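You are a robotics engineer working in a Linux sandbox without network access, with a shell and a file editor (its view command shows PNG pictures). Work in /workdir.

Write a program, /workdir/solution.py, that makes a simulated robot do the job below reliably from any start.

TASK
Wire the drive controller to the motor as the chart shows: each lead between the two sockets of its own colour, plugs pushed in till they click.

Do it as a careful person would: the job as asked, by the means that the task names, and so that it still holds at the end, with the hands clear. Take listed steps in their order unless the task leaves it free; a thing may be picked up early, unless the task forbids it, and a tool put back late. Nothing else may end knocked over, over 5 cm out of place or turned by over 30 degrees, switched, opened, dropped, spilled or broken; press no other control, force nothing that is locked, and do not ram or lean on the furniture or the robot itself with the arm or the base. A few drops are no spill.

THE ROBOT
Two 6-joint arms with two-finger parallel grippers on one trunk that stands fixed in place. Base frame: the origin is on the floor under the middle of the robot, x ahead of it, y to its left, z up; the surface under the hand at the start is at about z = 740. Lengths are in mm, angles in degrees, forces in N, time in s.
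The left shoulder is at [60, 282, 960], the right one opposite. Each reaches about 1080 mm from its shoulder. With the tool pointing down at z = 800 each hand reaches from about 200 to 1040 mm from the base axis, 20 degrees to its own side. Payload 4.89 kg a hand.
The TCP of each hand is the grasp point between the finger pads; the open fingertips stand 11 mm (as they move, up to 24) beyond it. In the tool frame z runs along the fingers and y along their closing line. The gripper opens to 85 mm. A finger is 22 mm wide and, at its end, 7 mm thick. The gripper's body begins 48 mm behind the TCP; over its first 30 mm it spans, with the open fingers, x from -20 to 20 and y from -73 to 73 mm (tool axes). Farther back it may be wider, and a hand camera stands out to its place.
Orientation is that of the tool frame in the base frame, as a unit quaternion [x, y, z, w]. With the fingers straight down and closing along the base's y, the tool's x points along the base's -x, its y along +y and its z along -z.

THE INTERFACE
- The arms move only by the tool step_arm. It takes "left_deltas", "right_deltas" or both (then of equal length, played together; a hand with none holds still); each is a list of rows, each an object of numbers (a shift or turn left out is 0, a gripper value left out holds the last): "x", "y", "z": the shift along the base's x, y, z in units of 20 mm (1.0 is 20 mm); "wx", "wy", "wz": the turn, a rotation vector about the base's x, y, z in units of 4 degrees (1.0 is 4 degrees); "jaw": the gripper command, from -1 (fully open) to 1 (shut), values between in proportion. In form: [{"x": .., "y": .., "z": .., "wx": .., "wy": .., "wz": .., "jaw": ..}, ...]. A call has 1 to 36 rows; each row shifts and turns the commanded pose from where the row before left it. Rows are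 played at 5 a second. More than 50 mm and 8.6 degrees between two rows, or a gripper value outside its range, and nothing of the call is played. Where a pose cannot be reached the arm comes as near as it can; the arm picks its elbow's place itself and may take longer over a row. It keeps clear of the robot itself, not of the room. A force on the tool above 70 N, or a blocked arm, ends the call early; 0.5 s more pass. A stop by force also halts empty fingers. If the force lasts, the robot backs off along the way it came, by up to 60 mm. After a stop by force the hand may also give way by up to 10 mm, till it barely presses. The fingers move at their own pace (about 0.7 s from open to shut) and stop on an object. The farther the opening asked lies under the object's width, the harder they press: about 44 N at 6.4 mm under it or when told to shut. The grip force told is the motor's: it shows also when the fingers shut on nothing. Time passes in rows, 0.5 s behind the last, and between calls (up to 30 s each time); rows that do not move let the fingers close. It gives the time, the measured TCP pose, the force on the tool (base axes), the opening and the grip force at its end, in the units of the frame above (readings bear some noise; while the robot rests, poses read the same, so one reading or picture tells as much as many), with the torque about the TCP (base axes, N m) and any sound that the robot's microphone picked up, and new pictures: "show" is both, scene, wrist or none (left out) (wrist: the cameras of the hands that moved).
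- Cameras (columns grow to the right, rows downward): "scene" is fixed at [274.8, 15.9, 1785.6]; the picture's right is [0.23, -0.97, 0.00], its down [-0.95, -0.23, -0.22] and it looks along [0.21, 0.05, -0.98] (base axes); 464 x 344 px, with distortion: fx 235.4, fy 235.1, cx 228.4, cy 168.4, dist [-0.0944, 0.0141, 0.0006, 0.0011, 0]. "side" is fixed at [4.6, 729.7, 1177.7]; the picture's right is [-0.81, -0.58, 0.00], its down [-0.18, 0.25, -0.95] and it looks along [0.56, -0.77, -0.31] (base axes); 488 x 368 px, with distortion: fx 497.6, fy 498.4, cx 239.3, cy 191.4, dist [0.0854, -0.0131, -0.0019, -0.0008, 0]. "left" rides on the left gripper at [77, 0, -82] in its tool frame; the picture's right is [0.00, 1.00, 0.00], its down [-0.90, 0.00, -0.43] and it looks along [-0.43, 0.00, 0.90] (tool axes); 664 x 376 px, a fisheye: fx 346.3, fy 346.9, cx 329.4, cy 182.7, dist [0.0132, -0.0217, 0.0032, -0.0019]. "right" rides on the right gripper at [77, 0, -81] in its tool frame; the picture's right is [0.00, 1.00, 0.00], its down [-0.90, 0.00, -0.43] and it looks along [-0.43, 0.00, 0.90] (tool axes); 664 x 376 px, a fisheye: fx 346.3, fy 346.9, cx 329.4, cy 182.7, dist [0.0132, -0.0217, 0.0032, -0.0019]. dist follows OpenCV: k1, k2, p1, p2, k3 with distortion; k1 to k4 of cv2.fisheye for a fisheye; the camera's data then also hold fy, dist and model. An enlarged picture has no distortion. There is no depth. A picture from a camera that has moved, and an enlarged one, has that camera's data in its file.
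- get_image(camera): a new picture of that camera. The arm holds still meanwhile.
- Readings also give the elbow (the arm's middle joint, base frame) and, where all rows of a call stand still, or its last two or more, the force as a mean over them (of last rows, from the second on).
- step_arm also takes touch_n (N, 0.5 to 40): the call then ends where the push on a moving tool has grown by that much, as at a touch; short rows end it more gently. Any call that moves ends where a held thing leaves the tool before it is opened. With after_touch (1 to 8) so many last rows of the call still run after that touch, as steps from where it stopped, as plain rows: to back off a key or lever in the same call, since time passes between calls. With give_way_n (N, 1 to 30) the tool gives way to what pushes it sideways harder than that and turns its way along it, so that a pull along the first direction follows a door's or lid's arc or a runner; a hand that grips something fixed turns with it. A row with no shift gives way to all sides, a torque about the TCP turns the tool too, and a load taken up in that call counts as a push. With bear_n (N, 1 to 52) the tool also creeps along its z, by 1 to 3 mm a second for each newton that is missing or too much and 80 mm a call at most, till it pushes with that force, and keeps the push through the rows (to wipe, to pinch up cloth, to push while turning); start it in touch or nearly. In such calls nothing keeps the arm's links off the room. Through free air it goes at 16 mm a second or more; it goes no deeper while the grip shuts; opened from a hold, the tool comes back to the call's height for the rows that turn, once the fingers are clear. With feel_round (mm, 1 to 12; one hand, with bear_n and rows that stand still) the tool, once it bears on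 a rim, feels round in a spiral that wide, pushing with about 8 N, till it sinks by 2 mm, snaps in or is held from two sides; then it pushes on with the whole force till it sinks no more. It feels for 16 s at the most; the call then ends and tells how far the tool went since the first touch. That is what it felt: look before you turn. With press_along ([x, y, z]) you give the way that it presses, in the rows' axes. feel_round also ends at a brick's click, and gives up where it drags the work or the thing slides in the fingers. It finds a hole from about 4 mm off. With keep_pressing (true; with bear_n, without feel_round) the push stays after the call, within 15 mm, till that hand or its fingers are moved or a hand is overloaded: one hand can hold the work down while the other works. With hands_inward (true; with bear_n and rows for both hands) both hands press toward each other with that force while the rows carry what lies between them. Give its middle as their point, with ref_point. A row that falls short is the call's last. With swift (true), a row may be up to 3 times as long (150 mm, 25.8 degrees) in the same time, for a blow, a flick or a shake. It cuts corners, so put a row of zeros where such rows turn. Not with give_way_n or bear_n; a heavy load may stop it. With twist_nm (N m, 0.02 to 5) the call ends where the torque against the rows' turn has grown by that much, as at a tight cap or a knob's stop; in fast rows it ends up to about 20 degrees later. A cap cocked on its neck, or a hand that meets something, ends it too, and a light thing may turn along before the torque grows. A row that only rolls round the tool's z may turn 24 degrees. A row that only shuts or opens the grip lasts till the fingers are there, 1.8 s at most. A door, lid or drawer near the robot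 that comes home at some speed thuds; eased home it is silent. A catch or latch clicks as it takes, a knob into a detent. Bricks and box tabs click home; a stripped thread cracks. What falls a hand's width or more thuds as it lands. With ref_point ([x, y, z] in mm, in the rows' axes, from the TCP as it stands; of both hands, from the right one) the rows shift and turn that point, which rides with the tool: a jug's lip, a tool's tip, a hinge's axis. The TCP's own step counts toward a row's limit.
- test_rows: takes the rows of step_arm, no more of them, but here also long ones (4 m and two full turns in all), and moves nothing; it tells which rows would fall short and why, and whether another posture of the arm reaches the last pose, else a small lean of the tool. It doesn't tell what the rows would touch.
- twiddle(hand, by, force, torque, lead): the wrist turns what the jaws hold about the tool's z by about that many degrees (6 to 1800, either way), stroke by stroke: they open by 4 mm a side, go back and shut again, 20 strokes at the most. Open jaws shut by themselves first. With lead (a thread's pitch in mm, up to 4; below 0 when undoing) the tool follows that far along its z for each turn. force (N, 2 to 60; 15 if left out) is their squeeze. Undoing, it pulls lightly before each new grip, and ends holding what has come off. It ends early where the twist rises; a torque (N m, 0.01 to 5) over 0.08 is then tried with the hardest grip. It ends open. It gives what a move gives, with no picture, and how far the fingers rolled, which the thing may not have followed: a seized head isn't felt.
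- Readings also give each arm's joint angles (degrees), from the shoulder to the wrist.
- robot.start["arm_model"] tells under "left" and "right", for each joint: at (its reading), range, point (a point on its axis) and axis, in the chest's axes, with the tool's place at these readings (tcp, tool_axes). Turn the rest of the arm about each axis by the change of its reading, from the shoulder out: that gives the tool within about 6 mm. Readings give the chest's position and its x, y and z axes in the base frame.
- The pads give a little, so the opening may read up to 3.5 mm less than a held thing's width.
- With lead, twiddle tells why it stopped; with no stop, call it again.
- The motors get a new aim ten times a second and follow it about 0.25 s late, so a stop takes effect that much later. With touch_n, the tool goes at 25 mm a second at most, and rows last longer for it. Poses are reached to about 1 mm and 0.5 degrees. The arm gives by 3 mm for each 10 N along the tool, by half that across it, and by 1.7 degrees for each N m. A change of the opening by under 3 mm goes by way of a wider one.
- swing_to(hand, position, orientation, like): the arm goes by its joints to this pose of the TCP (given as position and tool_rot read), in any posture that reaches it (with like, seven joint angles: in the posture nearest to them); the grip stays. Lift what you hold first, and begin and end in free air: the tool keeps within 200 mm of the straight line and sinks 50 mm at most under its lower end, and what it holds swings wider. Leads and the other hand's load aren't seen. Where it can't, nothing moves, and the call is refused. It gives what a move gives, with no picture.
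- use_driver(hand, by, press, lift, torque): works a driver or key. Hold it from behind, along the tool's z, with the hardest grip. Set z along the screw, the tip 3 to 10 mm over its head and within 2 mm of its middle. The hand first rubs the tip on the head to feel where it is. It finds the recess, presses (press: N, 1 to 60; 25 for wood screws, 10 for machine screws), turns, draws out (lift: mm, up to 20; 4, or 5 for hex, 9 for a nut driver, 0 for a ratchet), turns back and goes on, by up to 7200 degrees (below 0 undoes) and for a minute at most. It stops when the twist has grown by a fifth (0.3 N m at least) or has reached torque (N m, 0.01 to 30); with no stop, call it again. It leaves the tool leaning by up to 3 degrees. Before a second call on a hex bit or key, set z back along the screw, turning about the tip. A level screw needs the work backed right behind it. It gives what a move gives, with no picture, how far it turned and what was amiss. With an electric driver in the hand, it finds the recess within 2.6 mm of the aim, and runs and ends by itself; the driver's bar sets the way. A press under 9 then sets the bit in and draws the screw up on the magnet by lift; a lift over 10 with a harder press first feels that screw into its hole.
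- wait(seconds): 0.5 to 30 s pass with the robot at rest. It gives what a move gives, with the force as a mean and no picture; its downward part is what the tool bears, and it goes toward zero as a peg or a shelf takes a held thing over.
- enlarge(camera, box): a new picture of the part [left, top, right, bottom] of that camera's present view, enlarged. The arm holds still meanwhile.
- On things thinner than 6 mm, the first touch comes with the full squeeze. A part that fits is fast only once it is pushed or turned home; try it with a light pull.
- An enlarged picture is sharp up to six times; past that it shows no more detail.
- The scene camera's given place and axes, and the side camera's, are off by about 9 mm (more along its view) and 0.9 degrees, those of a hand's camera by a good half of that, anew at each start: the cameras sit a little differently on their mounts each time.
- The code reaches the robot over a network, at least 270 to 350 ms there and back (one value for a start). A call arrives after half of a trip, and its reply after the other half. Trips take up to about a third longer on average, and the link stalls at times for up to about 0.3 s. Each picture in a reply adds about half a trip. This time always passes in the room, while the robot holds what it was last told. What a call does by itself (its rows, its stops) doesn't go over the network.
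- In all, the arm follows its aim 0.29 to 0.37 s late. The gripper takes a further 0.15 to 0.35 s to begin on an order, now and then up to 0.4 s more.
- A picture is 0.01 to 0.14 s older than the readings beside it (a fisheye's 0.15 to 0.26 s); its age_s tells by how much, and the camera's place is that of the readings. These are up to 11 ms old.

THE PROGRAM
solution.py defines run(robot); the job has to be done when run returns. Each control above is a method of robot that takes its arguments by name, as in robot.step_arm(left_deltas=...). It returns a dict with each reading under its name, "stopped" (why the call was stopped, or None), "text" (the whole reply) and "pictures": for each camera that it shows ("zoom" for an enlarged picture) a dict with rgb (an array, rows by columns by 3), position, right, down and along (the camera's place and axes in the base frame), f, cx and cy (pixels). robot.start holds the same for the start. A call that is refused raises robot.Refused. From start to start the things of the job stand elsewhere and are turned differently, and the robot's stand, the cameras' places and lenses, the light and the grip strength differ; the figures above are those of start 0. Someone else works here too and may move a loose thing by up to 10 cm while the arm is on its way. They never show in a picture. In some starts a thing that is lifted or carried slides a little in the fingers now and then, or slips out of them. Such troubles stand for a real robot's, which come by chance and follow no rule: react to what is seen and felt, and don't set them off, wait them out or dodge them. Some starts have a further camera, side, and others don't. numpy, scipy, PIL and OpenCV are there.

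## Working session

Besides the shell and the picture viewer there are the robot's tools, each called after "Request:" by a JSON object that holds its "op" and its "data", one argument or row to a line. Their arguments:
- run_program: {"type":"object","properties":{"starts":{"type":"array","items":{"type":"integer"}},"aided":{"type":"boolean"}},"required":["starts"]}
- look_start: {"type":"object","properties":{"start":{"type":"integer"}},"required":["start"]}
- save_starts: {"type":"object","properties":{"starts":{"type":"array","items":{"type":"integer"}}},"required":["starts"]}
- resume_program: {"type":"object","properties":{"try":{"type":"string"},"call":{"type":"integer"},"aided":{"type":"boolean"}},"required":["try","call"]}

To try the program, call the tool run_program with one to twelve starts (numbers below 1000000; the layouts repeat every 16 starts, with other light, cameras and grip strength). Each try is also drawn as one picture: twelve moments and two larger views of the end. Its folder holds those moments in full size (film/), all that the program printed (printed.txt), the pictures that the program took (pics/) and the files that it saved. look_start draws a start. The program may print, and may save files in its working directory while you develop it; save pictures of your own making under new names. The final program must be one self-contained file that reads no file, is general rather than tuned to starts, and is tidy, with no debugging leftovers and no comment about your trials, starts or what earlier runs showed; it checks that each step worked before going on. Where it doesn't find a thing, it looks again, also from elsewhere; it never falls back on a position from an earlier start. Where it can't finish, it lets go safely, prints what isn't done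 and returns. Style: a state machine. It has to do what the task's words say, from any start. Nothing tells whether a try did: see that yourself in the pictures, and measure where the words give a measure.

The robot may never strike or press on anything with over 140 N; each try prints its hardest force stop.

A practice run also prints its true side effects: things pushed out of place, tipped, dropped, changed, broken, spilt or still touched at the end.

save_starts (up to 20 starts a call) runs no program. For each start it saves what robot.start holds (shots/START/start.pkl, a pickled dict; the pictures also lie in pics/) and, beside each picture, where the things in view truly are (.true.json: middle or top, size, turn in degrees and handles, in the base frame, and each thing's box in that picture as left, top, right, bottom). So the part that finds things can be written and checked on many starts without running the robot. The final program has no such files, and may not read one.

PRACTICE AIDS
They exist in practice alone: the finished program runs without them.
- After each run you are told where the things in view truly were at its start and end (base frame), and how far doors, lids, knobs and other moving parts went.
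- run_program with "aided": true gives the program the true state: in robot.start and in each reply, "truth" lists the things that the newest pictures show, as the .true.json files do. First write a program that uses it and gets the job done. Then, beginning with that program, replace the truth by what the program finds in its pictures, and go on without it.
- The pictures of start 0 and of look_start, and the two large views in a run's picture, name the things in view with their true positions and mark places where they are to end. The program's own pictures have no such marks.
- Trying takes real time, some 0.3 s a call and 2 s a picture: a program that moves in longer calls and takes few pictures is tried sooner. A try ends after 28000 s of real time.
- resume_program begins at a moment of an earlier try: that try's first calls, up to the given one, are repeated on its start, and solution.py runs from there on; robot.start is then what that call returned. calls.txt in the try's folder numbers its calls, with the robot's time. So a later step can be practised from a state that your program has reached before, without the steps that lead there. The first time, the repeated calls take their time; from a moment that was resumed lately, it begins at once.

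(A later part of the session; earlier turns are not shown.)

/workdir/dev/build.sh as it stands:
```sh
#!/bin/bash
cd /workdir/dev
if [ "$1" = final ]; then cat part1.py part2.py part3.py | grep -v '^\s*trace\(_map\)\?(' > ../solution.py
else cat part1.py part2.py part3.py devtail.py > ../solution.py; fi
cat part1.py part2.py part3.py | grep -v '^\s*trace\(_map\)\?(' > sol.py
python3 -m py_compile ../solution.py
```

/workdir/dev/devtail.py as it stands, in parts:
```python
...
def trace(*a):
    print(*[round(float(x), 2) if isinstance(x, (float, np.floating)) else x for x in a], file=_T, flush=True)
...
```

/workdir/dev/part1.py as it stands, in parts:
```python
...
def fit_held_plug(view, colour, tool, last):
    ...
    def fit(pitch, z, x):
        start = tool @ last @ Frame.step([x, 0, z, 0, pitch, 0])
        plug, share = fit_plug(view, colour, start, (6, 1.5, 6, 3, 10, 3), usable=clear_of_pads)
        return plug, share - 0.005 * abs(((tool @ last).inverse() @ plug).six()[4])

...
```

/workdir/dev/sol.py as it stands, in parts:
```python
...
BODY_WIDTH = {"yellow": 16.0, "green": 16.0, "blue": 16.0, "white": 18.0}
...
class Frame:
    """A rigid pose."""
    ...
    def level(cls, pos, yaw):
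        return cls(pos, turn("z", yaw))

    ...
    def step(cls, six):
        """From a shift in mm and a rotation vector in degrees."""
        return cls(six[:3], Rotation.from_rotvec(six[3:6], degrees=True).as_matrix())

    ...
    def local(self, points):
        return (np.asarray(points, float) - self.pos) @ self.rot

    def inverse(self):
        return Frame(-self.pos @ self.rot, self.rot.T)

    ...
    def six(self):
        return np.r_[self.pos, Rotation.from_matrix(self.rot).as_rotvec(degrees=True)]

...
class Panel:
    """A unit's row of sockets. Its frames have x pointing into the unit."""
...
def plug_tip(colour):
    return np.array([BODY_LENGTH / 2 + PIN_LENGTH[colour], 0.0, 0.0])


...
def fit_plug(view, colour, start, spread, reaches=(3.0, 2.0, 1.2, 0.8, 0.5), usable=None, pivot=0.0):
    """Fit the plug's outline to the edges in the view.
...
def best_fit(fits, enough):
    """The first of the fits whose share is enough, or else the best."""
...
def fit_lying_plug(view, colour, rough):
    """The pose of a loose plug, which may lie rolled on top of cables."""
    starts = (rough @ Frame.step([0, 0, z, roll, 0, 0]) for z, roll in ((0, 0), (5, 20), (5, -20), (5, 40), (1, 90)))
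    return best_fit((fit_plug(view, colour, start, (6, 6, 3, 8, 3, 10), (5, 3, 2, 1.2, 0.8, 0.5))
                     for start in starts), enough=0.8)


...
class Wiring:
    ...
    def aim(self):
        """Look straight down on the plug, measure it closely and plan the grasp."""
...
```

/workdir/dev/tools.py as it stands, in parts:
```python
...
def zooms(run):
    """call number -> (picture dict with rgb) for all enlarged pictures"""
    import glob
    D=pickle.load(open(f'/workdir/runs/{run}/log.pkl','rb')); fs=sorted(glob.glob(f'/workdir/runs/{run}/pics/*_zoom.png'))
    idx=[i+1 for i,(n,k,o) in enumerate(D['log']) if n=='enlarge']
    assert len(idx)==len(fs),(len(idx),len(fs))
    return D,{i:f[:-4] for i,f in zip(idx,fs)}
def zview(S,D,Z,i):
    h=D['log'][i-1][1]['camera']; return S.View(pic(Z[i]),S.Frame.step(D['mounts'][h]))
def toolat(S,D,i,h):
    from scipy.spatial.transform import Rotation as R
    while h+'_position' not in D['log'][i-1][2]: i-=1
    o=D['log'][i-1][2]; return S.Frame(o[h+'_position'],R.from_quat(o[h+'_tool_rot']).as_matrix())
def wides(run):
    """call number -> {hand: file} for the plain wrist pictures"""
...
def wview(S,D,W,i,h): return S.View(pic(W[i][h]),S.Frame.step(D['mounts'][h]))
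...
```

```bash
cd /workdir && sed -n 360,700p dev/part3.py; cat dev/devtail.py; cat dev/t8.py
```

```text
            arms.move({job.hand: [arms.tool(job.hand).at_height(start.pos[2])]}, speed=25, touch_n=10)
            return self.let_go
        return self.measure if job.errand is Errand.PLUG_IN and self.holds_plug() else self.set_down

    def measure(self):
        """Find how the plug sits in the fingers now."""
        arms, job = self.arms, self.job
        tool = arms.tool(job.hand)
        close = arms.zoom(job.hand, arms.view(job.hand), (tool @ job.in_tool).pos, 60.0)
        plug, share = fit_held_plug(close, job.colour, tool, job.in_tool)
        trace("held", job.in_tool.pos, ((tool @ job.in_tool).inverse() @ plug).six(), share, plug.six(), truth(arms.reading, job))
        if share < 0.55:
            return self.set_down
        job.in_tool, job.in_camera = tool.inverse() @ plug, close.frame.inverse() @ plug
        back, _, depth = job.in_tool.pos * [-1, 1, 1]
        firm = -2.0 < back < 17.0 and depth < FINGER_REACH + 1.0 and abs(job.in_tool.rot[2, 0]) < 0.35
        return self.align if firm else self.set_down

    def align(self):
        """Set the plug's tip just before the hole, going by the camera's pose."""
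        arms, job = self.arms, self.job
        socket = self.panels[job.hand].socket(job.colour)
        aim = socket([-LAST_GAP, *AIMS[job.pushes]])
        job.pushes += 1
        above = self.tool_before_socket(LAST_GAP + 4).at_height(arms.tool(job.hand).pos[2])
        if arms.move({job.hand: [above, self.tool_before_socket(LAST_GAP)]}, speed=25, touch_n=6, show=True):
            return self.withdraw
        for _ in range(3):
            error = aim - (arms.view(job.hand).frame @ job.in_camera)(plug_tip(job.colour))
            trace("error", error)
            if abs(error[1]) < 0.45 and abs(error[2]) < 0.7:
                break
            arms.nudge(job.hand, 0.6 * error, show=True)
        return self.insert

    def insert(self):
        """Push the plug into the hole, step by step, till it clicks."""
        arms, job = self.arms, self.job
        pin = PIN_LENGTH[job.colour]
        self.in_doubt = True
        arms.clicked()
        goal = max(4.0, self.depth() + 3.0)
        for _ in range(7):
            self.push_on(goal - self.depth())
            depth, push = self.depth(), -self.socket_force()[0]
            trace("push depth", depth, self.socket_force(), arms.sounds, truth(arms.reading, job))
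            if not self.holds_plug():
                return self.let_go
            if arms.clicked():
                return self.test
            if job.errand is Errand.PRESS_HOME and push > SEATING_PUSH and depth > pin - 1.5:
                return self.test
            if push > (9.0 if depth < 2.0 else HARDEST_PUSH) or depth > pin + 2.5:
                break
            goal = max(pin, depth) + 1.5
        return self.test if job.errand is Errand.PRESS_HOME else self.withdraw

    def test(self):
        """Press the plug fully home and pull lightly; one that has clicked, with nothing pinched, stays put."""
        arms, job = self.arms, self.job
        self.bear(SEATING_PUSH)
        home = self.depth()
        trace("home", home, self.socket_force(), truth(arms.reading, job))
        for _ in range(5):
            self.bear(-TEST_PULL)
            trace("pull", self.depth(), self.socket_force(), arms.sounds, truth(arms.reading, job))
            if home - self.depth() > 1.2:
                return self.withdraw
            if self.socket_force()[0] > 0.75 * TEST_PULL:
                break
        self.bear(3.0)
        trace("rest", self.depth(), self.socket_force(), truth(arms.reading, job))
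        self.seated.add(job.key)
        self.in_doubt = job.errand is Errand.PRESS_HOME
        return self.let_go

    def withdraw(self):
        """Draw the plug back from the socket, to measure it anew or to lay it down."""
        arms, job = self.arms, self.job
        ahead = self.panels[job.hand].frame.rot[:, 0]
        tool = arms.tool(job.hand)
        out = tool.shifted(-(max(self.depth(), -LAST_GAP) + 10.0) * ahead)
        back = self.at_carry_height(self.tool_before_socket(STAND_OFF))
        if arms.move({job.hand: [out, back]}, speed=25, touch_n=30, show=True) or not self.holds_plug():
            return self.let_go
        job.errand = Errand.PLUG_IN
        return self.measure if job.pushes < len(AIMS) else self.set_down

    def set_down(self):
        """Lay the plug on a free spot of the bench, for a new grasp."""
        arms, job = self.arms, self.job
        socket, now = self.panels[job.hand].socket(job.colour), arms.tool(job.hand) @ job.in_tool

        def cost(spot):
            return self.map.foreign(job.colour, spot, (-24, 32), (-26, 26)).sum() + np.linalg.norm(spot.pos - now.pos)

        spots = [socket @ Frame([x, y, 0]) for x in range(-175, -99, 15) for y in range(-90, 91, 10)]
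        roll = 55.0 * (-1) ** self.tries[job.key] if job.errand is Errand.ROLL_OVER else 0.0
        rot = hand_down(np.clip(grip_yaw(now) - now.yaw, -90, 90), roll=roll)
        above = self.at_carry_height(Frame(min(spots, key=cost).pos - rot @ job.in_tool.pos, rot))
        arms.move({job.hand: [above]}, speed=25, touch_n=6)
        down = arms.tool(job.hand).at_height(self.bench_z + FINGER_REACH + (10.0 if roll else 1.0))
        arms.move({job.hand: [down]}, speed=25, settle=0, touch_n=6)
        return self.let_go

    def let_go(self):
        """Open the fingers a little."""
        self.arms.grip(self.job.hand, max(BODY_WIDTH[self.job.colour], self.arms.opening(self.job.hand)) + 8.0)
        return self.rise

    def rise(self):
        """Take the fingers straight up, clear of the leads."""
        hand = self.job.hand
        self.arms.move({hand: [self.arms.tool(hand).at_height(self.bench_z + 120)]}, speed=70, settle=0)
        self.job = None
        return self.survey

    def inspect(self):
        """Look at all sockets from two sides, and see which of them hold a plug that is fully home."""
        self.inspections += 1
        views = {hand: [] for hand in HANDS}
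        for view in INSPECTION_VIEWS:
            self.view_units(*view)
            for hand, panel in self.panels.items():
                views[hand].append(self.arms.zoom(hand, self.arms.view(hand), panel.frame([-20, 0, 0]), 210.0))
        self.seated, self.home, hanging = set(), set(), []
        for key in PLUGS:
            hand, colour = key
            seat = self.panels[hand].seat(colour)
            plug, share = fit_socketed_plug(views[hand], colour, seat)
            trace("seat", hand, colour, (seat.inverse() @ plug).six(), share)
            if share > 0.35:
                self.seated.add(key)
                if seat.local(plug.pos)[0] > (-1.6 if self.presses[key] else -1.0):
                    self.home.add(key)
                elif self.tries[key] < MOST_TRIES:
                    hanging.append(Job(hand, colour, plug, Errand.PRESS_HOME))
        self.in_doubt = bool(hanging)
        if self.inspections >= MOST_INSPECTIONS or (self.seated == set(PLUGS) and not hanging):
            return self.park
        if not hanging:
            return self.survey
        self.take_on(min(hanging, key=lambda job: self.tries[job.key]))
        return self.regrip

    def regrip(self):
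        """Come above a plug that hangs in its socket."""
        job = self.job
        job.opening = BODY_WIDTH[job.colour] + 9.0
        self.plan_grasp(back=4.0, depth=6.0)
        self.go_alone(job.grasp.shifted(90 * UP), opening=job.opening)
        self.arms.move({job.hand: [job.grasp.shifted(35 * UP)]}, speed=60, settle=0)
        return self.grasp

    def straighten(self):
        """Bring a plug that hangs in its socket in line with the hole; if pressing has not helped, begin anew."""
        key = self.job.key
        self.arms.move({self.job.hand: [self.tool_before_socket(-self.depth())]}, speed=10, touch_n=12)
        self.presses[key] += 1
        if self.presses[key] % 3 == 0 and self.tries[key] < MOST_TRIES - 4:
            return self.withdraw
        return self.insert

    def park(self):
        """Take the hands away from the work."""
        if self.panels:
            self.arms.move({hand: [self.parking(hand)] for hand in HANDS})
        return self.report

    def report(self):
        for hand, colour in sorted(set(PLUGS) - self.home):
            print(f"Not done: the {colour} plug of the {hand} unit.")

    # -- moving

    def parking(self, hand):
        x, y, _ = self.panels[hand].frame.pos
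        return Frame([x - 150, SIDE[hand] * max(380, SIDE[hand] * y + 110), self.bench_z + 300], hand_down())

    def go_alone(self, pose, opening=FULL_OPENING):
        """Move the job's hand to a pose while the other makes room."""
        hand = self.job.hand
        self.arms.move({h: [pose if h == hand else self.parking(h)] for h in HANDS}, opening={hand: opening})

    def come_above(self, pose, opening):
        hand = self.job.hand
        heights = self.arms.tool(hand).pos[2], self.bench_z + CLEAR_HEIGHT + FINGER_REACH
        self.arms.move({hand: [pose.at_height(z) for z in heights]}, speed=100, opening={hand: opening})

    def view_units(self, yaw, tilt, roll, distance):
        paths = {hand: [looking_at(panel.frame.pos, distance, panel.frame.rot @ hand_down(yaw, tilt, roll))]
                 for hand, panel in self.panels.items()}
        self.arms.move(paths, opening=dict.fromkeys(HANDS, FULL_OPENING), settle=3, show=True)

    def plan_grasp(self, back, depth):
        """The fingers' middle goes behind the plug's middle by `back`, their tips below it by `depth`."""
        job = self.job
        job.grasp = Frame(job.plug([-back, 0, 0]) + (FINGER_REACH - depth) * UP, hand_down(grip_yaw(job.plug)))

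    def at_carry_height(self, tool):
        return tool.at_height(self.bench_z + CARRY_HEIGHT + self.job.in_tool.pos[2])

    def tool_before_socket(self, gap):
        job = self.job
        plug = self.panels[job.hand].seat(job.colour) @ Frame([-gap - PIN_LENGTH[job.colour], 0, 0])
        return plug @ job.in_tool.inverse()

    def push_on(self, way):
        """Move the plug along the hole, giving way to what pushes it sideways."""
        shift = np.r_[way, (self.socket_force() / STIFFNESS)[1:]]
        self.arms.nudge(self.job.hand, self.panels[self.job.hand].frame.rot @ shift)

    def bear(self, push):
        """Press on the plug in its socket with this force; below zero, pull."""
        self.push_on((self.socket_force()[0] + push) / STIFFNESS[0])

    # -- sensing

    def holds_plug(self):
        return abs(self.arms.opening(self.job.hand) - BODY_WIDTH[self.job.colour]) < 1.5

    def has_room(self, place):
        """Whether the gripper stays clear of the unit and the plugs in it when it grips at this place on the bench."""
        body = self.panels[self.job.hand].frame.local(place(box_corners((-20, 20), (-62, 62), (0,))))
        fingers = place(box_corners((-11, 11), (-21, -10, 0, 10, 21), (0,)))
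        return body[:, 0].max() < -4.0 and not any(
            x > -SEATED_LENGTH and abs(y) < 11.0
            for hand, colour in self.seated for x, y, _ in self.panels[hand].socket(colour).local(fingers))

    def locate_plug(self):
        """A map around the job's plug, with the plug's fitted pose and the share of its outline that was seen."""
        arms, job = self.arms, self.job
        wide = arms.view(job.hand)
        near = self.empty_map(job.plug.pos[:2] - 130, job.plug.pos[:2] + 130)
        near.add(wide, self.in_the_way(job.hand))
        trace_map(near)
        found = [p.pose for p in near.find_plugs(job.colour) if np.linalg.norm(p.pose.pos - job.plug.pos) < 25]
        close = arms.zoom(job.hand, wide, (found + [job.plug])[0].pos, 80.0)
        return near, *best_fit((fit_lying_plug(close, job.colour, rough) for rough in found + [job.plug]), enough=0.7)

    def socket_force(self):
        return self.arms.force(self.job.hand) @ self.panels[self.job.hand].frame.rot

    def depth(self):
        """How far the held plug's tip is in its socket."""
        job = self.job
        tip = (self.arms.tool(job.hand) @ job.in_tool)(plug_tip(job.colour))
        return self.panels[job.hand].socket(job.colour).local(tip)[0]

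    def empty_map(self, low, high):
        """A map at the height of a lying plug's middle, which ends at the units' faces."""
        face = max(panel.frame.pos[0] for panel in self.panels.values())
        return BenchMap(low, [min(high[0], face - 4), high[1]], self.bench_z + BODY_HEIGHT / 2)

    def in_the_way(self, hand):
        """What hides the bench from a hand's camera: its fingers and the plugs in the sockets."""
        seated = [self.panels[h].seat(c)(box_corners((-27, 19), (-11, 11), (-10, 10))) for h, c in self.seated]
        return [*finger_boxes(self.arms.tool(hand), self.arms.opening(hand)), *seated]

    def map_bench(self, ahead, aside, above):
        rot = hand_down(tilt=-12)
        paths = {hand: [Frame(panel.frame([ahead, SIDE[hand] * aside, above]) - rot @ CAMERA_IN_TOOL, rot)]
                 for hand, panel in self.panels.items()}
        self.arms.move(paths, speed=200, opening=dict.fromkeys(HANDS, FULL_OPENING), show=True)
        left, right = (self.panels[hand].frame.pos for hand in HANDS)
        self.map = self.empty_map([min(left[0], right[0]) - 380, right[1] - 330], [np.inf, left[1] + 330])
        for hand in HANDS:
            self.map.add(self.arms.view(hand), self.in_the_way(hand))
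        trace_map(self.map)

    # -- choosing

    def take_on(self, job):
        self.job = job
        self.tries[job.key] += 1
        self.setbacks[job.key] += 1
        self.home.discard(job.key)
        trace("JOB", job.hand, job.colour, self.tries[job.key], job.errand.name)

    def possible_jobs(self):
        """The loose plugs on the map, each with the socket that it belongs in."""
        jobs, unsure = [], []
        middle = np.mean([panel.frame.pos[1] for panel in self.panels.values()])
        for colour in COLOURS:
            hands = [hand for hand in HANDS if (hand, colour) not in self.seated]
            if not hands:
                continue

            def belief(plug):
                misses = sum(c == colour and np.linalg.norm(at - plug.pose.pos) < 20 for c, at in self.mirages)
                return plug.score - 0.15 * misses

            plugs = sorted(self.map.find_plugs(colour), key=belief, reverse=True)[:len(hands)]
            trace(colour, [(p.pose.pos[:2].round().tolist(), round(p.pose.yaw), round(float(p.score), 2)) for p in plugs])
            if len(plugs) == len(hands) and belief(plugs[-1]) > 0.75:
                plugs.sort(key=lambda plug: -plug.pose.pos[1])
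                jobs += [Job(hand, colour, plug.pose) for hand, plug in zip(hands, plugs)]
            elif plugs and belief(plugs[0]) > 0.45:
                nearest = max(hands, key=lambda hand: SIDE[hand] * (plugs[0].pose.pos[1] - middle))
                unsure.append(Job(nearest, colour, plugs[0].pose))
        return ([job for job in jobs if self.tries[job.key] < MOST_TRIES]
                or [job for job in unsure if self.tries[job.key] < MOST_TRIES])

    def job_cost(self, job, jobs):
        """Low for a plug that lies free and whose cable will not come to lie on other loose plugs."""

        def covers(first, second):
            socket = self.panels[first.hand].socket(first.colour)
            line = np.linspace(socket([-50, 0, 0]), first.plug([-120, 0, 0]), 40)
            nearness = max(0.0, 1.0 - np.linalg.norm((line - second.plug.pos)[:, :2], axis=1).min() / 35.0)
            return nearness * -socket.local(second.plug.pos)[0] / 100.0

        covered = self.map.foreign(job.colour, job.plug, (-26, 16), (-8, 8)).sum() / 40.0
        crowded = self.map.foreign(job.colour, job.plug, (-17, 9), (-21, 21)).sum() / 150.0
        order = sum(covers(job, other) - covers(other, job) for other in jobs if other is not job)
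        buried = sum(self.buries(job, other) for other in jobs)
        closing = CLOSING_COST[job.colour] * any(colour == job.colour for _, colour in self.seated)
        return covered + crowded + order + closing + 20.0 * buried + 1.5 * self.tries[job.key]

    def buries(self, job, other):
        """Whether the other plug lies so near the job's socket that it could not be gripped afterward."""
        x, y, _ = self.panels[job.hand].socket(job.colour).local(other.plug.pos)
        return other is not job and x > -72 and abs(y) < 34


def run(robot):
    Wiring(robot).run()


import pickle, traceback
np.set_printoptions(suppress=True, precision=2, linewidth=220)
_T = open('trace.txt', 'w')
def trace(*a):
    print(*[round(float(x), 2) if isinstance(x, (float, np.floating)) else x for x in a], file=_T, flush=True)
def truth(reading, job):
    T = [t for t in reading.get('truth') or [] if t['name'] == job.colour + ' plug']
    if not T: return ''
    t = min(T, key=lambda t: np.linalg.norm(np.array(t['centre']) - reading[job.hand + '_position']))
    return 'TRUE %s %s %s' % (t['centre'], t['yaw'] + 90, t['tilt'])
_N = [0]
def trace_map(M):
    PAL = np.array([[0,220,255],[0,170,0],[255,60,0],[255,255,255],[60,60,60],[0,0,0]], np.uint8)
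    _N[0] += 1; cv2.imwrite('map%02d.png' % _N[0], PAL[M.labels][::-1, ::-1])
class _Rec:
    def __init__(s, r): s.r = r; s.start = r.start; s.Refused = r.Refused; s.log = []
    def __getattr__(s, name):
        def f(**kw):
            o = getattr(s.r, name)(**kw)
            p = dict(o); p['pictures'] = {c: {k: v for k, v in d.items() if k != 'rgb'} for c, d in o.get('pictures', {}).items()}
            s.log.append((name, kw, p)); trace('   call', len(s.log), name, o.get('heard', ''), (o.get('stopped') or '')[:90]) if (o.get('heard') or o.get('stopped')) else None
            return o
        return f
def run(robot):
    r = _Rec(robot); w = Wiring(r)
    old = globals()['trace']
    def t(*a):
        old(*a, '@%d' % len(r.log)) if a and isinstance(a[0], str) and a[0] == '==' else old(*a)
    globals()['trace'] = t
    try: w.run()
    except Exception: trace(traceback.format_exc()); raise
    finally: pickle.dump(dict(log=r.log, mounts={h: m.six() for h, m in w.arms.mounts.items()}, panels={h: p.centres for h, p in w.panels.items()}), open('log.pkl', 'wb'))
from tools import *
import sol as S, sys, glob, os, re
# replay the centre look and the held fit of recorded runs with the present code
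class A: pass
res=[];hres=[]
for run in sys.argv[1:]:
    D,Z=zooms(run); _,W=wides(run); L=D['log']; P={h:S.Panel(c) for h,c in D['panels'].items()}
    lines=open(f'../runs/{run}/trace.txt').read().split('\n')
    def vecs(l): return [np.array([float(x) for x in v.replace(',',' ').split()]) for v in re.findall(r'\[([^\]]*)\]',l)]
    for k,l in enumerate(lines):
        if l.startswith('JOB'): h,c=l.split()[1:3]
        if l.startswith('aim'): aim=S.Frame.step(vecs(l)[0]); aim=S.Frame.level([*aim.pos[:2],max(aim.pos[2],748)],aim.yaw)
        if l.startswith('== centre') and 'TRUE' in lines[k+1]:
            i=int(l.split('@')[1]); wide=wview(S,D,W,i,h); close=zview(S,D,Z,i+1); t=vecs(lines[k+1])[-1]
            near=S.BenchMap(aim.pos[:2]-130,[min(aim.pos[0]+130,P[h].frame.pos[0]-4),aim.pos[1]+130],748)
            near.add(wide,[*S.finger_boxes(toolat(S,D,i,h),L[i-1][2][h+'_gripper_width'])])
            found=[p.pose for p in near.find_plugs(c) if np.linalg.norm(p.pose.pos-aim.pos)<25]
            plug,share=S.best_fit((S.fit_lying_plug(close,c,r) for r in found+[aim]),.7)
            res.append((run,c,len(found),share,aim.local(t)[:2],(plug.pos-t),(found[0].pos-t)[:2] if found else None))
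        if l.startswith('== measure') and 'TRUE' in lines[k+1]:
            i=int(l.split('@')[1]); tool=toolat(S,D,i,h); v=vecs(lines[k+1]); close=zview(S,D,Z,i+1)
            last=tool.inverse()@S.Frame.step(v[2])@S.Frame.step(v[1]).inverse()
            plug,share=S.fit_held_plug(close,c,tool,last); tp=90-float(lines[k+1].split()[-1])
            true=S.Frame.step([*v[3],0,tp,0]); hres.append((run,c,share,plug.pos-v[3],plug.six()[4]-tp,plug(S.plug_tip(c))-true(S.plug_tip(c)),S.Frame.step(v[2])(S.plug_tip(c))-true(S.plug_tip(c))))
print(len(res),'no rough',sum(r[2]==0 for r in res))
for r in res:
    if r[3]<.8 or np.abs(r[5][:2]).max()>2.5: print(*r)
print(len(hres),'tip sd new',np.std([r[5] for r in hres],0),'old',np.std([r[6] for r in hres],0))
for r in hres:
    if r[2]<.85 or abs(r[4])>4: print(*r)
```

```bash
cd /workdir/dev && ls ../runs | tail -40 | tr '\n' ' '; cat tools.py; time python3 t8.py $(ls ../runs | grep '^012_')
```

```text
006_start14 006_start2 006_start4 006_start5 006_start6 006_start7 006_start9 007_start1 008_start1 009_start1 010_start16 010_start17 010_start22 010_start25 010_start26 010_start29 011_start18 011_start19 011_start20 011_start21 011_start23 011_start24 011_start27 011_start28 011_start30 011_start31 011_start38 011_start45 012_start32 012_start33 012_start36 012_start39 012_start40 012_start42 012_start43 012_start46 012_start51 012_start54 012_start57 012_start61 import json,cv2,numpy as np,pickle
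np.set_printoptions(suppress=True,precision=2,linewidth=170)
def pic(path):
    p=json.load(open(path+'.json')); p['rgb']=cv2.imread(path+'.png')[:,:,::-1].copy(); return p
def draw(S,view,plug,colour,up=1,gamma=.7,usable=None):
    im=(255*(view.rgb/255)**gamma).astype(np.uint8)[:,:,::-1].copy()
    im=cv2.resize(im,None,fx=up,fy=up,interpolation=cv2.INTER_CUBIC)
    pts,n,sc=S.plug_outline(view,plug,colour)
    if usable is not None: pts=pts[usable(view,plug(pts))]
    for p in (view.project(plug(pts))+.5)*up-.5:
        cv2.circle(im,(int(round(p[0]*16)),int(round(p[1]*16))),16,(0,0,255),-1,cv2.LINE_AA,4)
    return im
def zooms(run):
    """call number -> (picture dict with rgb) for all enlarged pictures"""
    import glob
    D=pickle.load(open(f'/workdir/runs/{run}/log.pkl','rb')); fs=sorted(glob.glob(f'/workdir/runs/{run}/pics/*_zoom.png'))
    idx=[i+1 for i,(n,k,o) in enumerate(D['log']) if n=='enlarge']
    assert len(idx)==len(fs),(len(idx),len(fs))
    return D,{i:f[:-4] for i,f in zip(idx,fs)}
def zview(S,D,Z,i):
    h=D['log'][i-1][1]['camera']; return S.View(pic(Z[i]),S.Frame.step(D['mounts'][h]))
def toolat(S,D,i,h):
    from scipy.spatial.transform import Rotation as R
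    while h+'_position' not in D['log'][i-1][2]: i-=1
    o=D['log'][i-1][2]; return S.Frame(o[h+'_position'],R.from_quat(o[h+'_tool_rot']).as_matrix())
def wides(run):
    """call number -> {hand: file} for the plain wrist pictures"""
    import glob
    D=pickle.load(open(f'/workdir/runs/{run}/log.pkl','rb')); out={}
    for h in ('left','right'):
        fs=sorted(glob.glob(f'/workdir/runs/{run}/pics/*_{h}.png'))[1:]
        idx=[i+1 for i,(n,k,o) in enumerate(D['log']) if h in o.get('pictures',{})]
        assert len(idx)==len(fs),(len(idx),len(fs))
        for i,f in zip(idx,fs): out.setdefault(i,{})[h]=f[:-4]
    return D,out
def wview(S,D,W,i,h): return S.View(pic(W[i][h]),S.Frame.step(D['mounts'][h]))
PAL=np.array([[0,220,255],[0,170,0],[255,60,0],[255,255,255],[60,60,60],[0,0,0]],np.uint8)
94 no rough 4
012_start36 white 1 1.0 [ 2.59 -0.06] [-2.5   0.27  0.37] [-4.55 -1.53]
012_start36 yellow 0 0.26020413637161255 [15.46 -8.49] [-13.58  10.71   4.65] None
012_start36 yellow 1 0.7877997159957886 [ 3.14 -6.41] [ 1.5   0.5  -0.02] [-2.15  2.81]
012_start43 green 1 0.7945823073387146 [-0.11 -0.85] [ 0.3   0.53 -0.37] [-4.07 -1.15]
012_start54 yellow 0 0.21663939952850342 [-4.16 13.48] [ -0.07 -10.27   2.09] None
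012_start54 yellow 0 0.17621487379074097 [-2.73 18.84] [ -3.56 -14.38   2.57] None
012_start54 yellow 1 0.7672948241233826 [ 1.8  -7.67] [-0.05  0.09  1.45] [-2.14  1.88]
012_start61 white 1 1.0 [ 2.31 -0.79] [-2.51 -0.44  0.82] [-6.37 -1.41]
90 tip sd new [1.07 0.6  0.83] old [1.09 0.6  0.86]
012_start33 green 0.7303316352992841 [ 0.67 -0.4   0.  ] 1.1129047669616212 [ 0.7  -0.25 -0.5 ] [ 0.77 -0.22 -0.39]
012_start33 green 0.682257379802979 [ 2.13 -1.24 -2.23] -13.017294268946682 [ 1.47 -1.03  3.59] [ 0.8  -1.71  0.72]
012_start40 green 0.760365067264397 [-0.95  1.33  4.18] 8.867709613329327 [-1.26  1.47  0.19] [-1.15  1.53  0.26]
012_start46 yellow 0.842731761269684 [ 1.39  0.88 -0.35] -0.45231450986727684 [ 1.37 -0.09 -0.14] [-0.27  0.57  0.03]
012_start61 yellow 0.9173690771168469 [ 0.05  0.84 -1.52] -8.362238438973037 [0.49 0.44 2.22] [ 0.43  0.62 -1.13]
real	0m48.065s
user	0m46.931s
sys	0m0.633s
```

```bash
cd /workdir/dev && cat > t9.py <<'E'
from tools import *
import sol as S, sys, re, itertools, time
ims=[]
for run in sys.argv[1:]:
    D,Z=zooms(run); _,W=wides(run); L=D['log']; P={h:S.Panel(c) for h,c in D['panels'].items()}
    lines=open(f'../runs/{run}/trace.txt').read().split('\n')
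    def vecs(l): return [np.array([float(x) for x in v.replace(',',' ').split()]) for v in re.findall(r'\[([^\]]*)\]',l)]
    for k,l in enumerate(lines):
        if l.startswith('JOB'): h,c=l.split()[1:3]
        if l.startswith('aim'): aim=S.Frame.step(vecs(l)[0]); aim=S.Frame.level([*aim.pos[:2],max(aim.pos[2],748)],aim.yaw)
        if l.startswith('== centre') and 'TRUE' in lines[k+1]:
            i=int(l.split('@')[1]); t=vecs(lines[k+1])[-1]
            if np.linalg.norm(aim.local(t)[:2])<6: continue
            wide=wview(S,D,W,i,h); close=zview(S,D,Z,i+1)
            print(run,c,aim.local(t), lines[k+1].split('TRUE')[1], aim.yaw)
            t0=time.time()
            for dx,dy in ((0,0),(0,8),(0,-8),(0,16),(0,-16),(12,0),(12,8),(12,-8)):
                plug,share=S.fit_lying_plug(close,c,aim@S.Frame([dx,dy,0]))
                print('  ',dx,dy,round(share,2),plug.pos-t,round(plug.yaw))
            print(time.time()-t0)
            ims.append(cv2.resize(close.rgb.astype(np.uint8)[:,:,::-1],(400,400)))
cv2.imwrite('/tmp/a.png',np.hstack(ims))
E
python3 t9.py 012_start36 012_start54
```

```text
012_start36 yellow [15.46 -8.49  0.  ]  [541.0, -94.0, 748.0] -16.0 90 -15.83018475839851
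   0 0 0.26 [-13.58  10.71   4.65] -17
   0 8 0.02 [-10.51  19.56   4.9 ] -14
   0 -8 0.42 [-7.42  2.44  7.37] -16
   0 16 0.0 [-8.2  27.78  0.  ] -16
   0 -16 0.13 [-18.53   1.42  -0.88] -15
   12 0 0.24 [-3.95  7.17  5.06] -17
   12 8 0.03 [-1.31 16.83  4.8 ] -15
   12 -8 0.63 [0.   0.6  0.48] -16
3.0140035152435303
012_start36 yellow [ 3.14 -6.41  1.  ]  [532.0, -88.0, 749.0] -10.0 87 -8.595880656168774
   0 0 0.78 [1.42 0.52 0.05] -10
   0 8 0.04 [ 2.97 12.96  4.5 ] -8
   0 -8 0.78 [ 1.71  0.46 -0.34] -10
   0 16 0.0 [ 0.24 22.63 -1.  ] -9
   0 -16 0.05 [ -3.06 -10.44   4.65] -6
   12 0 0.57 [11.16 -0.47 -7.09] -10
   12 8 0.04 [13.15 12.83  1.85] -9
   12 -8 0.78 [ 1.85  0.44 -0.58] -10
2.8978049755096436
012_start54 yellow [-4.16 13.48 -1.9 ]  [423.0, -183.0, 748.0] -24.0 90 -27.107807091975584
   0 0 0.22 [ -0.07 -10.27   2.09] -27
   0 8 0.26 [-1.35 -8.75 -2.19] -27
   0 -8 0.03 [ -3.99 -16.65   9.77] -26
   0 16 0.62 [-0.12 -0.27  1.25] -24
   0 -16 0.0 [ -9.73 -28.13   1.9 ] -27
   12 0 0.2 [  8.82 -13.87   1.7 ] -27
   12 8 0.06 [ 12.57 -12.61   6.66] -28
   12 -8 0.01 [  5.89 -24.1    6.06] -28
2.819319009780884
012_start54 yellow [-2.73 18.84 -2.63]  [428.0, -168.0, 748.0] -11.0 89 -19.938055357137895
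   0 0 0.18 [ -3.56 -14.38   2.57] -20
   0 8 0.12 [  1.6  -10.18   5.78] -20
   0 -8 0.01 [ -5.68 -23.61   6.77] -20
   0 16 0.58 [ 0.54 -0.44  1.96] -11
   0 -16 0.0 [ -9.32 -33.68   2.63] -20
   12 0 0.16 [  6.82 -17.67   3.44] -20
   12 8 0.17 [  7.41 -17.29   2.32] -20
   12 -8 0.01 [  5.49 -27.64   6.75] -20
2.889216423034668
012_start54 yellow [ 1.8  -7.67 -2.08]  [407.0, -177.0, 748.0] -17.0 88 -12.173723140129564
   0 0 0.47 [0.28 1.22 1.23] -13
   0 8 0.1 [ 3.76 11.35  4.77] -6
   0 -8 0.78 [-0.12  0.15  1.58] -17
   0 16 0.0 [ 3.23 23.52  2.08] -12
   0 -16 0.14 [-2.68 -5.88  5.55] -5
   12 0 0.21 [7.32 0.65 4.04] -12
   12 8 0.08 [11.67 12.61  1.94] -6
   12 -8 0.37 [ 3.24 -0.79  3.43] -16
2.7990713119506836
```

View /tmp/a.png

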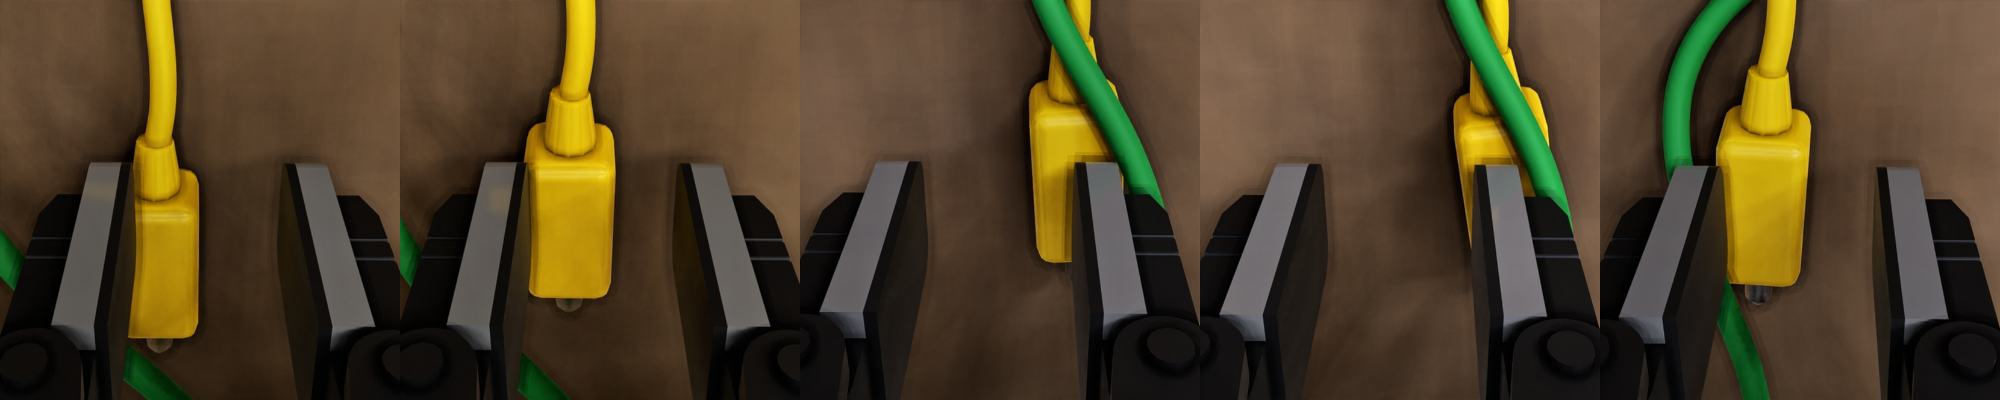

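```bash
cd /workdir/dev && python3 - <<'E'
s=open('part3.py').read()
old="""        return near, *best_fit((fit_lying_plug(close, job.colour, rough) for rough in found + [job.plug]), enough=0.7)
"""
new="""        around = [job.plug @ Frame([x, y, 0]) for x in (0, 12) for y in (0, 8, -8, 16, -16)]
        return near, *best_fit((fit_lying_plug(close, job.colour, rough) for rough in found + around), enough=0.55)
"""
assert old in s
open('part3.py','w').write(s.replace(old,new))
E
./build.sh
cat > t10.py <<'E'
from tools import *
import sol as S, sys, re, itertools
cases=[]
for run in sys.argv[1:]:
    try: D,Z=zooms(run)
    except Exception as e: print(run,e); continue
    L=D['log']
    lines=open(f'../runs/{run}/trace.txt').read().split('\n')
    def vecs(l): return [np.array([float(x) for x in v.replace(',',' ').split()]) for v in re.findall(r'\[([^\]]*)\]',l)]
    for k,l in enumerate(lines):
        if l.startswith('JOB'): h,c=l.split()[1:3]
        if l.startswith('== measure') and 'TRUE' in lines[k+1]:
            i=int(l.split('@')[1]); tool=toolat(S,D,i,h); v=vecs(lines[k+1]); close=zview(S,D,Z,i+1)
            last=tool.inverse()@S.Frame.step(v[2])@S.Frame.step(v[1]).inverse()
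            tp=90-float(lines[k+1].split()[-1])
            cases.append((run,c,close,tool,last,S.Frame.step([*v[3],0,tp,0]),tp))
def held(view,colour,tool,last,spread,pen):
    def clear(points): return np.abs(tool.local(points)[:, 1]) < S.BODY_WIDTH[colour] / 2 - 1.2
    def fit(pitch, z, x):
        start = tool @ last @ S.Frame.step([x, 0, z, 0, pitch, 0])
        plug, share = S.fit_plug(view, colour, start, spread, usable=clear)
        return plug, share - pen * abs(((tool @ last).inverse() @ plug).six()[4])
    return S.best_fit(itertools.starmap(fit, itertools.product((0, 15, -15), (0, -5), (0, -6, 6))), enough=0.88)
for spread,pen in (((6,1.5,6,3,10,3),.005),((6,1,6,.5,10,1),.005),((6,1.5,6,1.5,5,2),.005),((6,1.5,6,3,4,3),.005),((6,1.5,6,1.5,5,2),.01),((6,1,6,1,3,1.5),.01)):
    E=[];sh=[]
    for run,c,close,tool,last,true,tp in cases:
        p,s=held(close,c,tool,last,spread,pen); E.append(p(S.plug_tip(c))-true(S.plug_tip(c))); sh.append(s)
    E=np.array(E); E-=np.median(E,0)
    print(spread,pen,len(E),'sd',E.std(0),'n>1.8',(np.abs(E[:,1:])>1.8).sum(0),'max',np.abs(E).max(0),'min share',np.sort(sh)[:4],flush=True)
E
time python3 t10.py $(ls ../runs | grep '^01[12]_')
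```

```text
(6, 1.5, 6, 3, 10, 3) 0.005 189 sd [1.12 0.68 0.71] n>1.8 [1 3] max [3.18 1.96 3.34] min share [0.68 0.72 0.73 0.75]
(6, 1, 6, 0.5, 10, 1) 0.005 189 sd [1.14 0.64 0.67] n>1.8 [2 1] max [3.19 1.86 1.81] min share [0.62 0.72 0.72 0.74]
(6, 1.5, 6, 1.5, 5, 2) 0.005 189 sd [1.15 0.68 0.75] n>1.8 [1 3] max [3.21 1.91 3.95] min share [0.67 0.72 0.72 0.74]
(6, 1.5, 6, 3, 4, 3) 0.005 189 sd [1.17 0.68 0.8 ] n>1.8 [1 4] max [3.21 1.93 3.91] min share [0.67 0.7  0.72 0.74]
(6, 1.5, 6, 1.5, 5, 2) 0.01 189 sd [1.15 0.69 0.69] n>1.8 [2 2] max [3.21 1.92 2.71] min share [0.63 0.7  0.72 0.72]
(6, 1, 6, 1, 3, 1.5) 0.01 189 sd [1.16 0.64 0.7 ] n>1.8 [1 2] max [3.16 1.89 2.96] min share [0.63 0.69 0.7  0.71]
real	2m48.435s
user	2m30.441s
sys	0m15.133s
```

```bash
cd /workdir/dev && sed -i 's/(6, 1.5, 6, 3, 10, 3), usable=clear_of_pads/(6, 1, 6, 0.5, 10, 1), usable=clear_of_pads/' part1.py && ./build.sh && grep -n "clear_of_pads" ../solution.py
```

```text
414:    def clear_of_pads(points):
419:        plug, share = fit_plug(view, colour, start, (6, 1, 6, 0.5, 10, 1), usable=clear_of_pads)
```

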